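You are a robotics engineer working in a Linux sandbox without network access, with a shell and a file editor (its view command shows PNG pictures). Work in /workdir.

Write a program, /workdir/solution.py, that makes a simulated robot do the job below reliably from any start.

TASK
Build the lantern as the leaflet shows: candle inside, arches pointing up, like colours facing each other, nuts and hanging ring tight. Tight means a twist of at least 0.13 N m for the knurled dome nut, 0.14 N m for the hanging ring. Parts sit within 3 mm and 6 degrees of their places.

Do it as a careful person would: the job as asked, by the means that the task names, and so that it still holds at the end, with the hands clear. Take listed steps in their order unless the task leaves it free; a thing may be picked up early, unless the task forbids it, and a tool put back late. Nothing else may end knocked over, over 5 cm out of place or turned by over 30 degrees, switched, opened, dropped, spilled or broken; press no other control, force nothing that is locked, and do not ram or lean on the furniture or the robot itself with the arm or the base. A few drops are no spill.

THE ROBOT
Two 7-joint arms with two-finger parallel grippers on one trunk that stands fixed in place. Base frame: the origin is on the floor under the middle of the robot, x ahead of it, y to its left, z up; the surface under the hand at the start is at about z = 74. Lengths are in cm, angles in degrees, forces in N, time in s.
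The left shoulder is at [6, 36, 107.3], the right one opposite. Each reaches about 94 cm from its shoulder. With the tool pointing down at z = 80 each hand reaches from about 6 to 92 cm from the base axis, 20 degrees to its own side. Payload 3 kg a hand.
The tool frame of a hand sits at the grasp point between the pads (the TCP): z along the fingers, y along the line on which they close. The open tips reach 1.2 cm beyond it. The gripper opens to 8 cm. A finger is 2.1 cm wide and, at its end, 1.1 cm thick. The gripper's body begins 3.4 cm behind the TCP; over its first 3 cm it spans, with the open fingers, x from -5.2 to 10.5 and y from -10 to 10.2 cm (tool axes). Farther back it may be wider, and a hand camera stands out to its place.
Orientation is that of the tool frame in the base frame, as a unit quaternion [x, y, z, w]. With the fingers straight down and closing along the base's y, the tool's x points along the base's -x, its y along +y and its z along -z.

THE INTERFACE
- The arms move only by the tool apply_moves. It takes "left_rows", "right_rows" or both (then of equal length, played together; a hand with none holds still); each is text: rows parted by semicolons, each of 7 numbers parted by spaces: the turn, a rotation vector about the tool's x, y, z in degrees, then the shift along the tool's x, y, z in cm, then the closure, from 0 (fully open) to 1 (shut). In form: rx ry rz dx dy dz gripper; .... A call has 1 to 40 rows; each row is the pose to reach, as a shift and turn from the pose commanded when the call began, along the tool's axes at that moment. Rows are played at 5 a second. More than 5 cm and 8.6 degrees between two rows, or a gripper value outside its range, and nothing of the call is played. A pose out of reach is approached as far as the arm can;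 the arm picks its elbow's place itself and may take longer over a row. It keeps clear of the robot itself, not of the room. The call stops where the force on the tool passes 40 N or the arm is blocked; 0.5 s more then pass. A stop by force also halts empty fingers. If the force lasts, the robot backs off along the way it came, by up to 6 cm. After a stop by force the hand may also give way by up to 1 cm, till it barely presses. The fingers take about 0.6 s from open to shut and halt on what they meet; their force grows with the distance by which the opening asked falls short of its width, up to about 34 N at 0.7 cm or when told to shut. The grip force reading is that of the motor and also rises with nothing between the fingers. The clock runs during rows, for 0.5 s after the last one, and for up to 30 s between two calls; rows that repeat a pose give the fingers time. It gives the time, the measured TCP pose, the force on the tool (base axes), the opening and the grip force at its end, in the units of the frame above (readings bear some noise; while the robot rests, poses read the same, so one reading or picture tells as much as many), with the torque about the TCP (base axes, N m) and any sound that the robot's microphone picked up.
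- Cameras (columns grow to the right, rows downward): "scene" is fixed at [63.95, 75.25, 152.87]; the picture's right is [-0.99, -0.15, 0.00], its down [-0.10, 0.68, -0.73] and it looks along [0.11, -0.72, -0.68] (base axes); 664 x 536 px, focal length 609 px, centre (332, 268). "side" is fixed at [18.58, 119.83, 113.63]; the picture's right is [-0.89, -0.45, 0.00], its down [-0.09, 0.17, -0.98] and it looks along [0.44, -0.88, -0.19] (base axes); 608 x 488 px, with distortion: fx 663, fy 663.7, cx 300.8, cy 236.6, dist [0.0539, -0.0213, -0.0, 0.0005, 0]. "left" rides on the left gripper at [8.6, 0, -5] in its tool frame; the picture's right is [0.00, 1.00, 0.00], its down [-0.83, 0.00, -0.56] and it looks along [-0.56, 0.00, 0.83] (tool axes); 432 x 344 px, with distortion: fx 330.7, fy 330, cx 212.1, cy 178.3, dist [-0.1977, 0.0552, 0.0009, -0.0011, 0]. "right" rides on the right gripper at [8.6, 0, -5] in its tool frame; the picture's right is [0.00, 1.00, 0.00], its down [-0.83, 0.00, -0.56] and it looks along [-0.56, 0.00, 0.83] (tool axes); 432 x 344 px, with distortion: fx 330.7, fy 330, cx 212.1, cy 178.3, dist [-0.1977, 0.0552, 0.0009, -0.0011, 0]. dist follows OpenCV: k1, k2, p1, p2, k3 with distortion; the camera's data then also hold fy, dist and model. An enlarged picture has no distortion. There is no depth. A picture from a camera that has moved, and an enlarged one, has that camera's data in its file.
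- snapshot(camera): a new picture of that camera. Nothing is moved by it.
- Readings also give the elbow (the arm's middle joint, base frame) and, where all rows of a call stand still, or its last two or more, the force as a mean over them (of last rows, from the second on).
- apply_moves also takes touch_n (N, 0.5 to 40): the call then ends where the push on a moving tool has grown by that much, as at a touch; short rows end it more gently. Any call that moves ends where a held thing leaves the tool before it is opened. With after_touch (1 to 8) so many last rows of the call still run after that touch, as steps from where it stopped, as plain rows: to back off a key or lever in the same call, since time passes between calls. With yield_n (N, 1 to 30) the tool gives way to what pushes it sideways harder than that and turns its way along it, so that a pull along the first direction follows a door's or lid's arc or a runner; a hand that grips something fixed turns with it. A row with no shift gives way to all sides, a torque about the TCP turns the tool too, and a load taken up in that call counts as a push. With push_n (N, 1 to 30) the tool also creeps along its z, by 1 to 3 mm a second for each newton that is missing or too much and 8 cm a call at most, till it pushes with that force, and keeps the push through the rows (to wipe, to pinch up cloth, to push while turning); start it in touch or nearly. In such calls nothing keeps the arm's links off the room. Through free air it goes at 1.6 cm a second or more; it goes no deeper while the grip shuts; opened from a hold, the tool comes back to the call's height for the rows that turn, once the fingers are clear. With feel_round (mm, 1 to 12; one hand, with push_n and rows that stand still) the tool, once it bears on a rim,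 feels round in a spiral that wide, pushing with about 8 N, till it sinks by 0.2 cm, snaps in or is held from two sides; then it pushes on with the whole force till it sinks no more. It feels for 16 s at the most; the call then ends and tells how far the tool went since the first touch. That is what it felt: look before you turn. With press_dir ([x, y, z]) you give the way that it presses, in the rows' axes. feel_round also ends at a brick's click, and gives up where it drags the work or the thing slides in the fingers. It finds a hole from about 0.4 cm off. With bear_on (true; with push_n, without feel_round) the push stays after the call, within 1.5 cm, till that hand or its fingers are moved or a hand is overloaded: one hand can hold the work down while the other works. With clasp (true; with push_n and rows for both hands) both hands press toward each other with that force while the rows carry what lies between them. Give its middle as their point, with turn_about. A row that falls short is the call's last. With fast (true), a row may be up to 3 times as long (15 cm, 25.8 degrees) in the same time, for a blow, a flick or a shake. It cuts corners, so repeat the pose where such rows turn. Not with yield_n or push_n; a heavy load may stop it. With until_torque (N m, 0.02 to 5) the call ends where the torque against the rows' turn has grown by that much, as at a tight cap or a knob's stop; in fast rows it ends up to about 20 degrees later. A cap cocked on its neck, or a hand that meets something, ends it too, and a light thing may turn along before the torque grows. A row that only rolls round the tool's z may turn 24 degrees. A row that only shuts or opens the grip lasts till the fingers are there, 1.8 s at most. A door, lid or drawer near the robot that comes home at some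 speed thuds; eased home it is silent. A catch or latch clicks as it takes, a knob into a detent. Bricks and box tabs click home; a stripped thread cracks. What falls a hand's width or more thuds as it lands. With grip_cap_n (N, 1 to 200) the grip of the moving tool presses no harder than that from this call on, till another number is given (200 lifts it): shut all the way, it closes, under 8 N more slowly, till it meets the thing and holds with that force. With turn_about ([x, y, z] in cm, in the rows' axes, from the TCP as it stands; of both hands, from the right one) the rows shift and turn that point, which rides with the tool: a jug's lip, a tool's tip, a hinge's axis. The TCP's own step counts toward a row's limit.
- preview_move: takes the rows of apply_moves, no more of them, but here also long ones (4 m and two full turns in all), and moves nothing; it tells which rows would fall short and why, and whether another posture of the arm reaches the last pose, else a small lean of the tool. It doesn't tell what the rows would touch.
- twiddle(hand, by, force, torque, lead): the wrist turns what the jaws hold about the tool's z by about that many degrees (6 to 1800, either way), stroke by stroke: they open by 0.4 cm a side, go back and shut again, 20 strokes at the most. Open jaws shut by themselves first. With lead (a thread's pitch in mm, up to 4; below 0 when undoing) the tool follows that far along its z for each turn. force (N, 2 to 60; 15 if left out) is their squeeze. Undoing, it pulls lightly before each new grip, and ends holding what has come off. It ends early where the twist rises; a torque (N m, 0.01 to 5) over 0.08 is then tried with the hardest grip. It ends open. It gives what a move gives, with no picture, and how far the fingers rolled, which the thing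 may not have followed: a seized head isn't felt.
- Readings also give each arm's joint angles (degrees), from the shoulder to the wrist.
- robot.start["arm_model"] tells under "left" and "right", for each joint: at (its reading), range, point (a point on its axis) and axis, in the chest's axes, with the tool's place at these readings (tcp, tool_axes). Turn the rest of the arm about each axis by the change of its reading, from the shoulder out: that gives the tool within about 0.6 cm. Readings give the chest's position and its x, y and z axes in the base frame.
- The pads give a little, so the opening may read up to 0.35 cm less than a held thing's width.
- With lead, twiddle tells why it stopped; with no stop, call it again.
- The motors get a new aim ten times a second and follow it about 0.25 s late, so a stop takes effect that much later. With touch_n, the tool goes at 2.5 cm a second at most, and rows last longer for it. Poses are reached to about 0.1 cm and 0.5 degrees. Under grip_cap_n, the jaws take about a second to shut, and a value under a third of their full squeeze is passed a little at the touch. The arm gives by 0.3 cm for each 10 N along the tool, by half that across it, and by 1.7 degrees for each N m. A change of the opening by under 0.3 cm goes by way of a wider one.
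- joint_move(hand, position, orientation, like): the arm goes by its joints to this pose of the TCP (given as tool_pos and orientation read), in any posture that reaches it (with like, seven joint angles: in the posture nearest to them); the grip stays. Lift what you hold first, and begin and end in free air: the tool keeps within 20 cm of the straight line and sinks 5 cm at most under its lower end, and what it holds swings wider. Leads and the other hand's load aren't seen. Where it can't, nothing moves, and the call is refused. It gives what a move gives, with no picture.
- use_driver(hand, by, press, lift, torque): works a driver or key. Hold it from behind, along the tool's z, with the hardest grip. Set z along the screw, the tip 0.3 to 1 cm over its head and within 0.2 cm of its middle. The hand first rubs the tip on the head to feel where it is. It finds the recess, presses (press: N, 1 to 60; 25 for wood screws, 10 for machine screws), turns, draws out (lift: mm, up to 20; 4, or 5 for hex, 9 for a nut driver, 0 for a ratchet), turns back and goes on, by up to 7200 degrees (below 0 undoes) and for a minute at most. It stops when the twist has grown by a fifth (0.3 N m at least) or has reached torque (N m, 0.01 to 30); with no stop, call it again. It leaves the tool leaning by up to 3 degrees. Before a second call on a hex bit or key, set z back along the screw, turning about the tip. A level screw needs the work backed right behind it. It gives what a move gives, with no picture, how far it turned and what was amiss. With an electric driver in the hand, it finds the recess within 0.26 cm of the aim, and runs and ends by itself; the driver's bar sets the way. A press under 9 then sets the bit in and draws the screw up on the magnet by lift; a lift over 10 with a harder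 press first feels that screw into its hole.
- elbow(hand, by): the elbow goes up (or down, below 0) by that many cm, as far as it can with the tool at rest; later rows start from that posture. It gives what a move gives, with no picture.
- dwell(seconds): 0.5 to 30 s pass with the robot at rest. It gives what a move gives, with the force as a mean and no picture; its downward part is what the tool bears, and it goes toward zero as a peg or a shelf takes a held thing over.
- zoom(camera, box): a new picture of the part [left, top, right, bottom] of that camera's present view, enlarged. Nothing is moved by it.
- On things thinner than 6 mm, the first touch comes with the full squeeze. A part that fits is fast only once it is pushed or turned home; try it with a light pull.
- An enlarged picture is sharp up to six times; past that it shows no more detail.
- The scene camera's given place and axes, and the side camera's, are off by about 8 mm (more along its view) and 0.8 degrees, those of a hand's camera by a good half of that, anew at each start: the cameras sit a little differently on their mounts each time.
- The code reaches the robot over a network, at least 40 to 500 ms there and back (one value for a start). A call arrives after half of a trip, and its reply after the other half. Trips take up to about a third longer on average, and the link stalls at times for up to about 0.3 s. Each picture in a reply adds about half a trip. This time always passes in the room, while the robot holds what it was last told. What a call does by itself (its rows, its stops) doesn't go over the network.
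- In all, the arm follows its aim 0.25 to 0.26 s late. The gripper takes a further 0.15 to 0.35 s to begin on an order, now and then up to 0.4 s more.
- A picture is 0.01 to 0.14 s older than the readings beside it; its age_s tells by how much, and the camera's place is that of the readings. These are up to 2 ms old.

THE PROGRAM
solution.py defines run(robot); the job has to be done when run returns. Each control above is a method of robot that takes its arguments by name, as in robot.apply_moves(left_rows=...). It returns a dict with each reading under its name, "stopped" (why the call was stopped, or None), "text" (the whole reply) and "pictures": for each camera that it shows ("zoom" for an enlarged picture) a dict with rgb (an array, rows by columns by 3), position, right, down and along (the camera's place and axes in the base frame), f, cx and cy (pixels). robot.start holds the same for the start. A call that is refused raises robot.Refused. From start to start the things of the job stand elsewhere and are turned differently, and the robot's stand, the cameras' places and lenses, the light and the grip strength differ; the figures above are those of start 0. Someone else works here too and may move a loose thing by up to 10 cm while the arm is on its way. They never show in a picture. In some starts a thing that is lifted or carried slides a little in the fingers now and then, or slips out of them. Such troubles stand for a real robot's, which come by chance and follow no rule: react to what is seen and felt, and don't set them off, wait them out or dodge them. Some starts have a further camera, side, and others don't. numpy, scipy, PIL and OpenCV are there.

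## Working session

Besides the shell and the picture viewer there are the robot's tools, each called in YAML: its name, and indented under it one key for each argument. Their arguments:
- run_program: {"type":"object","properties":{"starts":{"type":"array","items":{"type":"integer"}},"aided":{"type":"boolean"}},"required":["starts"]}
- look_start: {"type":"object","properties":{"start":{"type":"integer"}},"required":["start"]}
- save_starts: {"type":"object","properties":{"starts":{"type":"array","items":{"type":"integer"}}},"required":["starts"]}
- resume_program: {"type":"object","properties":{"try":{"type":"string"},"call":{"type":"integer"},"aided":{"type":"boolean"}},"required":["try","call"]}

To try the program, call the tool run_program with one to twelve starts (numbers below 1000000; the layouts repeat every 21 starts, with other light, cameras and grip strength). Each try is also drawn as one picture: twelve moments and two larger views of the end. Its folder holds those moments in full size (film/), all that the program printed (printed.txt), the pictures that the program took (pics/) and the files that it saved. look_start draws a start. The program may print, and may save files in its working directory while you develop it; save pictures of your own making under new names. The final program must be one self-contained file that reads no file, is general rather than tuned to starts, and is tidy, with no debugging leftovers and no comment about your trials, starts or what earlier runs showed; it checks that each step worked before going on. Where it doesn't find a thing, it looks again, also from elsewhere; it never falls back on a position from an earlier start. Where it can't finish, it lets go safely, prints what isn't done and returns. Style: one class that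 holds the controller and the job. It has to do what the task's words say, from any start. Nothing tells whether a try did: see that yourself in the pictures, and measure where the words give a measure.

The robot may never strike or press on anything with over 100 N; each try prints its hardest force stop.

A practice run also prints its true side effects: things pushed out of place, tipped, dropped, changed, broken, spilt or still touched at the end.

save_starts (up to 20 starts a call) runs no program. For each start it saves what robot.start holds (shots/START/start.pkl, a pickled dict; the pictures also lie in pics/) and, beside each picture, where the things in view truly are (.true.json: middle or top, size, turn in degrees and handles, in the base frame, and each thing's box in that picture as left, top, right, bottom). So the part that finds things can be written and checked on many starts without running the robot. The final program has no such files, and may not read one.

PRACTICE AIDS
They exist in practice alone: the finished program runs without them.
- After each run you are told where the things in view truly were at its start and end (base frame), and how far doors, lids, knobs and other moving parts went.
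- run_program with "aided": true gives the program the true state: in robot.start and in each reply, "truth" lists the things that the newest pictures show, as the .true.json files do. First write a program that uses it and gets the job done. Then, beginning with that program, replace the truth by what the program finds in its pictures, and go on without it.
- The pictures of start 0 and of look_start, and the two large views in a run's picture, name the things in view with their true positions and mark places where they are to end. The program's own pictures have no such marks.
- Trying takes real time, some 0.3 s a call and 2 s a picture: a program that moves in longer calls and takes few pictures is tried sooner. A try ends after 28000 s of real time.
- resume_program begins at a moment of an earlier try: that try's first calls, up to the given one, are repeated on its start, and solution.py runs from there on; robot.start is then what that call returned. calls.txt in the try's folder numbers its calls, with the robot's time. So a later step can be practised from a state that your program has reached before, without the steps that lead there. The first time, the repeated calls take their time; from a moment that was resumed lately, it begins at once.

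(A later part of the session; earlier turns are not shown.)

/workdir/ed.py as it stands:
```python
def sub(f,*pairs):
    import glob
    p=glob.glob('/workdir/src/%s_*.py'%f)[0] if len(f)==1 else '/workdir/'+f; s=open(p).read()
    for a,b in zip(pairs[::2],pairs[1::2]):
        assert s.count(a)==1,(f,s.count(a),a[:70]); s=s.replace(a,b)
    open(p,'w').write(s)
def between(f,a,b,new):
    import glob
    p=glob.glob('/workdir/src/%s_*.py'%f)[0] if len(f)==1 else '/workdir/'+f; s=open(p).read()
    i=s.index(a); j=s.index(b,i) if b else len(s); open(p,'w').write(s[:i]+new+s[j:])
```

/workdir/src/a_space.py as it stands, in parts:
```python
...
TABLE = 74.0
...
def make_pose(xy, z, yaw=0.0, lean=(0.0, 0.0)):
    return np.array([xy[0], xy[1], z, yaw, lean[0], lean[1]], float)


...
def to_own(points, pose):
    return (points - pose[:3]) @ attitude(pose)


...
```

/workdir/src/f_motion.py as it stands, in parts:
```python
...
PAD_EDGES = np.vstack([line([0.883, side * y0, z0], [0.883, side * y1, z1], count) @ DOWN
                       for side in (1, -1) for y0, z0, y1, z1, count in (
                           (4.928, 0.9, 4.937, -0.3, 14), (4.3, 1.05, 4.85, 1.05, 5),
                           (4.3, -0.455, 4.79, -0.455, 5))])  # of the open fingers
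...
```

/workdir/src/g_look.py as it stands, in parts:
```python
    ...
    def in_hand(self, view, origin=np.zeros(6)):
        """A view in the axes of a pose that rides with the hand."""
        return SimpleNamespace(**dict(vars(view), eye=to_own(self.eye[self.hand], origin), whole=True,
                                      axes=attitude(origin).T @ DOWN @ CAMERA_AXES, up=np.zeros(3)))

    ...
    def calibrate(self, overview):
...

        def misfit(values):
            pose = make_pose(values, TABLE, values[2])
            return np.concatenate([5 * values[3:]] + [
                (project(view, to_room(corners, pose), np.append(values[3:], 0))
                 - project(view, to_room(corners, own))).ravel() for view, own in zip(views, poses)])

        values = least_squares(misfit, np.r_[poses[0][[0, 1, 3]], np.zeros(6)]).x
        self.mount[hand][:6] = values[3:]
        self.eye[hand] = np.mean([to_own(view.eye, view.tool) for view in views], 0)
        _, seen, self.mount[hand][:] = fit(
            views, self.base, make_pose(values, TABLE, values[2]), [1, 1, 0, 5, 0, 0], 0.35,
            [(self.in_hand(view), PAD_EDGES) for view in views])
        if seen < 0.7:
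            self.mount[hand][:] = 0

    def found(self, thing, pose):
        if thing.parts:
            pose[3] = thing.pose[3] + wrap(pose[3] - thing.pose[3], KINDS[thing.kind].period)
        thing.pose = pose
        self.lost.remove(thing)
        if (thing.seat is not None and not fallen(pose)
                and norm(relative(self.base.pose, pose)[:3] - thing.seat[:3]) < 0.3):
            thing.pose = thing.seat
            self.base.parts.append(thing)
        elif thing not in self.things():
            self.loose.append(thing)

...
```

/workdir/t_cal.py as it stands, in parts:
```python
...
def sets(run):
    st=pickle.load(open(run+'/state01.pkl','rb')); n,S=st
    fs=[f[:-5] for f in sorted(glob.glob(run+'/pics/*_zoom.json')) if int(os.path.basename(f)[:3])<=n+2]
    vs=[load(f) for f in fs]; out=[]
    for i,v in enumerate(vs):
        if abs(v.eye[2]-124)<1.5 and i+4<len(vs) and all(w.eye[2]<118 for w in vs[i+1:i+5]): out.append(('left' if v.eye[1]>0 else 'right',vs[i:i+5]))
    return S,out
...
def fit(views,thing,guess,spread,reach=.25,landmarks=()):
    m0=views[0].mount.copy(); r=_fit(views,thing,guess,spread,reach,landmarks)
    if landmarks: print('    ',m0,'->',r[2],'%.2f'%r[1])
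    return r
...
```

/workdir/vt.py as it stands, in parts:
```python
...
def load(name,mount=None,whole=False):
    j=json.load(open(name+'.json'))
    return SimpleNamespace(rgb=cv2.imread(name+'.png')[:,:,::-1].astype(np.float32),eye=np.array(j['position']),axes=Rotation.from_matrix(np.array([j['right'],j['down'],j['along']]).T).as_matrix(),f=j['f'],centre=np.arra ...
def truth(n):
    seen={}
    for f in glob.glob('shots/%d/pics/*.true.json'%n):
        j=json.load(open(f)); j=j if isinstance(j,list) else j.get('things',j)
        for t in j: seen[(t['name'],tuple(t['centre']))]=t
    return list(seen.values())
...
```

```bash
cd /workdir; python3 - <<'E'
from ed import *
sub('t_cal.py',"vs=[load(f) for f in fs]; out=[]","vs=[load(f) for f in fs]; out=[]; vs=[v for v,w in zip(vs,vs[1:]+[None]) if w is None or norm(v.eye-w.eye)>1]")
sub('t_cal.py',"all(w.eye[2]<118 for","all(w.eye[2]<122 for")
between('g',"        self.mount[hand][:6] = values[3:]\n","    def found(",'''        self.eye[hand] = np.mean([to_own(view.eye, view.tool) for view in views], 0)
        results = []
        for shift in sorted(product((0, 0.3, -0.3), (0, 0.3, -0.3), (0, 0.5, -0.5, 1, -1)),
                            key=lambda shift: norm(np.multiply(shift, (2, 2, 1))))[:21]:
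            self.mount[hand][:6] = values[3:] + np.r_[shift, np.degrees([shift[1], -shift[0], 0]) / 30]
            results.append(fit(views, self.base, make_pose(values, TABLE, values[2]), [1, 1, 0, 5, 0, 0],
                               0.35, [(self.in_hand(view), PAD_EDGES) for view in views])[1:])
            if results[-1][0] > 0.83:
                break
        seen, mount = max(results, key=lambda result: result[0])
        self.mount[hand][:] = mount * (seen > 0.7)

''')
E
python3 t_cal.py runs/024_start3 runs/024_start0 runs/024_start10 runs/024_start20
```

```text
     [ 0.18  0.19  0.15 -0.08  0.19  0.03  0.  ] -> [ 0.05  0.11  0.28 -0.16  0.47  0.02 -0.06] 0.87
runs/024_start3 left [ 0.05  0.11  0.28 -0.16  0.47  0.02 -0.06] 2.8
     [ 0.31  0.11 -0.62  0.25 -0.26  0.25  0.  ] -> [ 0.29  0.14 -0.61  0.39 -0.36  0.07  0.12] 0.67
     [ 0.31  0.11 -0.12  0.25 -0.26  0.25  0.  ] -> [ 0.29  0.14 -0.61  0.39 -0.36  0.07  0.12] 0.67
     [ 0.31  0.11 -1.12  0.25 -0.26  0.25  0.  ] -> [-0.03 -0.08 -1.08  0.06  0.19  0.18  0.12] 0.92
runs/024_start3 right [-0.03 -0.08 -1.08  0.06  0.19  0.18  0.12] 4.7
     [ 0.4  -0.13 -0.51 -0.12 -0.35  0.39  0.  ] -> [ 0.31  0.12 -0.61  0.36 -0.39  0.13  0.13] 0.70
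     [ 0.4  -0.13 -0.01 -0.12 -0.35  0.39  0.  ] -> [ 0.31  0.1  -0.58  0.32 -0.41  0.17  0.12] 0.66
     [ 0.4  -0.13 -1.01 -0.12 -0.35  0.39  0.  ] -> [-0.03 -0.1  -1.06 -0.    0.19  0.24  0.1 ] 0.92
runs/024_start3 right [-0.03 -0.1  -1.06 -0.    0.19  0.24  0.1 ] 4.9
     [ 0.32  0.13 -0.64  0.27 -0.25  0.24  0.  ] -> [ 0.3   0.12 -0.6   0.37 -0.34  0.06  0.15] 0.67
     [ 0.32  0.13 -0.14  0.27 -0.25  0.24  0.  ] -> [ 0.3   0.12 -0.6   0.37 -0.34  0.06  0.14] 0.67
     [ 0.32  0.13 -1.14  0.27 -0.25  0.24  0.  ] -> [-0.02 -0.1  -1.07  0.04  0.17  0.19  0.14] 0.91
runs/024_start3 right [-0.02 -0.1  -1.07  0.04  0.17  0.19  0.14] 4.4
     [ 0.26  0.11 -0.56  0.2  -0.14  0.1   0.  ] -> [ 0.29  0.11 -0.6   0.31 -0.35  0.02  0.1 ] 0.67
     [ 0.26  0.11 -0.06  0.2  -0.14  0.1   0.  ] -> [ 0.29  0.11 -0.6   0.31 -0.35  0.02  0.1 ] 0.67
     [ 0.26  0.11 -1.06  0.2  -0.14  0.1   0.  ] -> [-0.03 -0.1  -1.07 -0.    0.2   0.16  0.1 ] 0.91
runs/024_start3 right [-0.03 -0.1  -1.07 -0.    0.2   0.16  0.1 ] 4.8
     [-0.23  0.16 -0.12 -0.1   0.18  0.11  0.  ] -> [-0.19  0.36 -0.33  0.12  0.09  0.07  0.11] 0.95
runs/024_start0 left [-0.19  0.36 -0.33  0.12  0.09  0.07  0.11] 2.8
     [ 0.14  0.2   0.   -0.17 -0.05  0.23  0.  ] -> [ 0.16  0.39 -0.23  0.06 -0.13  0.32  0.05] 0.93
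runs/024_start10 left [ 0.16  0.39 -0.23  0.06 -0.13  0.32  0.05] 2.7
     [-0.03  0.26  0.17  0.14 -0.05 -0.37  0.  ] -> [-0.14  0.15  0.55  0.21  0.19 -0.34 -0.01] 0.87
runs/024_start20 left [-0.14  0.15  0.55  0.21  0.19 -0.34 -0.01] 2.9
```

```bash
cd /workdir; sed -n 44,54p runs/024_start3/calls.txt | cut -c1-420; python3 - <<'E'
import pickle
s=pickle.load(open('shots/3/start.pkl','rb'))
for j in s['arm_model']['right']['joints'] if 'joints' in s['arm_model']['right'] else s['arm_model']['right']: print(j)
E
cat t_reach.py; cat runs/023_start0/log.txt | cut -c1-260 | head -40
```

```text
44 105.3 s apply_moves
45 105.4 s zoom
46 110.1 s apply_moves
47 112.5 s apply_moves
48 117.4 s apply_moves
49 119.8 s apply_moves
50 119.9 s zoom
51 122.8 s apply_moves
52 127.4 s apply_moves
53 129.4 s apply_moves
54 134.1 s apply_moves
at
range
point
axis
slides
tcp
tool_axes
def test(b):
    r=b.robot
    for hand in ('left','right'):
        b.hand=OTHER[hand]; b.park(); b.hand=hand; s=SIDE[hand]
        for yaw in (-180,-90,0,90):
          for lean in (30,60,90):
            start=b.aim[hand]; end=make_pose((58,10*s),104,yaw*s,(0,-lean*s))
            axes=attitude(start)@DOWN
            rows=[[*Rotation.from_matrix(axes.T@attitude(p)@DOWN).as_rotvec(degrees=True),*(axes.T@(p[:3]-start[:3])),0] for p in np.linspace(start,end,9)[1:]]
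            o=r.preview_move(**{hand+'_rows':'; '.join(' '.join('%.3f'%v for v in row) for row in rows)})
            print(hand,yaw,lean,o['text'][:170].replace('\n',' | '))
        for yaw in (-90,0,-180):
            try: b.travel(make_pose((58,10*s),104,yaw*s,(0,-90*s)))
            except RuntimeError as e: print(e,b.now['text'][-200:])
            print(hand,yaw,b.measured(),b.now[hand+'_joint angles'],b.now[hand+'_elbow'])
            b.park()
    print(r.start['arm_model']['left'])
```

```bash
cd /workdir; cat runs/023_start0/printed.txt | cut -c1-900; grep -h 'out of reach' runs/02[24]*/log.txt | cut -c1-400
```

```text
left -180 30 every row is in reach
left -180 60 every row is in reach
left -180 90 every row is in reach
left -90 30 every row is in reach
left -90 60 every row is in reach
left -90 90 every row is in reach
left 0 30 every row is in reach
left 0 60 every row is in reach
left 0 90 every row is in reach
left 90 30 every row is in reach
left 90 60 every row is in reach
left 90 90 every row is in reach
left -90 [ 57.99  10.03 103.99 -89.89   0.18 -89.89] [-2.7, 15.4, 9.7, 125.9, 93.6, 83.6, -141.4] [22.24, 35.44, 135.57]
left 0 [ 58.    10.03 103.91   0.16  -0.   -89.84] [-3.9, 15.6, 11.0, 125.8, 93.3, 83.5, -51.4] [22.54, 35.6, 135.1]
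left -180 [  57.93   10.01  103.9  -179.68    0.    -90.16] [112.6, -87.1, -93.3, 132.7, 9.4, 25.1, -190.2] [26.04, 62.1, 108.57]
right -180 30 every row is in reach
right -180 60 every row is in reach
right -180 90 every row is in reach
right -90 30 every row is in reach
right -90 60 every row is in reach
right -90 90 every row is in reach
right 0 30 every row is in reach
right 0 60 every row is in reach
right 0 90 every row is in reach
right 90 30 every row is in reach
right 90 60 every row is in reach
right 90 90 every row is in reach
right -90 [ 58.04  -9.91 103.95  90.23  -0.36  89.77] [15.3, 15.6, -9.3, 125.7, 96.3, 87.9, -141.0] [22.07, -33.17, 135.73]
right 0 [ 58.07  -9.91 103.88  -0.16   0.    90.16] [10.7, 15.6, -4.3, 125.7, 96.0, 87.0, -51.3] [22.09, -33.69, 135.41]
right -180 [ 57.96  -9.98 104.02 179.84   0.13  89.92] [112.7, -86.4, -93.1, 132.7, 10.4, 25.0, -190.9] [25.71, -61.6, 108.75]
{'at': [11.83, 5.12, 6.64, 117.65, -0.7, 57.26, 18.83], 'range': [[-164.0, 164.0], [-99.0, 99.0], [-164.0, 164.0], [6.0, 174.0], [-164.0, 164.0], [-33.0, 179.0], [-209.0, 119.0]], 'point': [[6.0, 36.0, 0.0], [6.0, 36.0, 0.0], [8.76, 35.42, 31.47], [16.55, 32.81, 30.74], [51.38, 21.05, 16.91], [51.38, 21.05, 16.91], [59.71, 18.2, 6.21]], 'axis': [[0.0, 0.0, -1.0], [0.2051, 0.9787, 0.0], [-0.0874, 0.0183, -0.996], [0.3164, 0.9486, -0.0103], [-0.7961, 0.2715, 0.5408], [0.3227, 0.9465, 0.0], [-0.0001, 0.0, 1.0]], 'slides': [False, False, False, False, False, False, False], 'tcp': [59.71, 18.2, -3.79], 'tool_axes': [[-1.0, -0.0001, -0.0001], [-0.0001, 1.0, 0.0], [0.0001, 0.0, -1.0]]}
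 933 2136      . r [ 75.82  -6.28 100.38] F [-0.2, 0.1, -0.7] T -0.01 w 7.99 {} right hand out of reach, approached as far as the arm can: row 9 (row 9: joint 1 at its end (1 is at the shoulder); short by 1.5 cm and 8.0 degrees)
  51  123      . r [76.92 -4.31 98.16] F [-0.3, -0.3, -0.2] T 0.0 w 7.99 {} right hand out of reach, approached as far as the arm can: row 6 (row 6: joint 1 at its end (1 is at the shoulder); short by 3.2 cm and 4.0 degrees)
```

View /workdir/runs/024_start20/o0092_heldcup.jpg

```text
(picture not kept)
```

View /workdir/runs/024_start20/o0142_heldcandle.jpg

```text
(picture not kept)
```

View /workdir/runs/024_start20/o0462_huntpanel.jpg

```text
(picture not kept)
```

```bash
cd /workdir; python3 - <<'E'
from vt import *
for t in truth(3)+truth(0):
    print(t['name'],t.get('size'),t.get('foot_top_z'))
E
cp -r src src_v2
```

```text
lantern base [11.6, 11.6, 13.3] [74.0, 87.3]
grooved pillar [1.8, 1.8, 10.5] [75.4, 85.9]
grooved pillar [1.8, 1.8, 10.5] [75.4, 85.9]
grooved pillar [1.8, 1.8, 10.5] [75.4, 85.9]
grooved pillar [1.8, 1.8, 10.5] [75.4, 85.9]
red glazed panel [7.3, 0.3, 10.4] [74.8, 85.2]
green glazed panel [7.3, 0.3, 10.4] [74.8, 85.2]
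red glazed panel [7.3, 0.3, 10.4] [74.8, 85.2]
green glazed panel [7.3, 0.3, 10.4] [74.8, 85.2]
candle cup [4.2, 4.2, 2.1] [74.0, 76.1]
candle [2.7, 2.7, 5.0] [74.0, 79.0]
lantern roof [11.2, 11.2, 5.0] [74.0, 79.0]
knurled dome nut [1.8, 1.8, 2.0] [74.0, 76.0]
knurled dome nut [1.8, 1.8, 2.0] [74.0, 76.0]
knurled dome nut [1.8, 1.8, 2.0] [74.0, 76.0]
knurled dome nut [1.8, 1.8, 2.0] [74.0, 76.0]
lantern base [11.6, 11.6, 13.3] [74.0, 87.3]
grooved pillar [1.8, 1.8, 10.5] [75.4, 85.9]
grooved pillar [1.8, 1.8, 10.5] [75.4, 85.9]
grooved pillar [1.8, 1.8, 10.5] [75.4, 85.9]
grooved pillar [1.8, 1.8, 10.5] [75.4, 85.9]
red glazed panel [7.3, 0.3, 10.4] [74.8, 85.2]
green glazed panel [7.3, 0.3, 10.4] [74.8, 85.2]
red glazed panel [7.3, 0.3, 10.4] [74.8, 85.2]
green glazed panel [7.3, 0.3, 10.4] [74.8, 85.2]
candle cup [4.2, 4.2, 2.1] [74.0, 76.1]
candle [2.7, 2.7, 5.0] [74.0, 79.0]
lantern roof [11.2, 11.2, 5.0] [74.0, 79.0]
knurled dome nut [1.8, 1.8, 2.0] [74.0, 76.0]
knurled dome nut [1.8, 1.8, 2.0] [74.0, 76.0]
knurled dome nut [1.8, 1.8, 2.0] [74.0, 76.0]
knurled dome nut [1.8, 1.8, 2.0] [74.0, 76.0]
```

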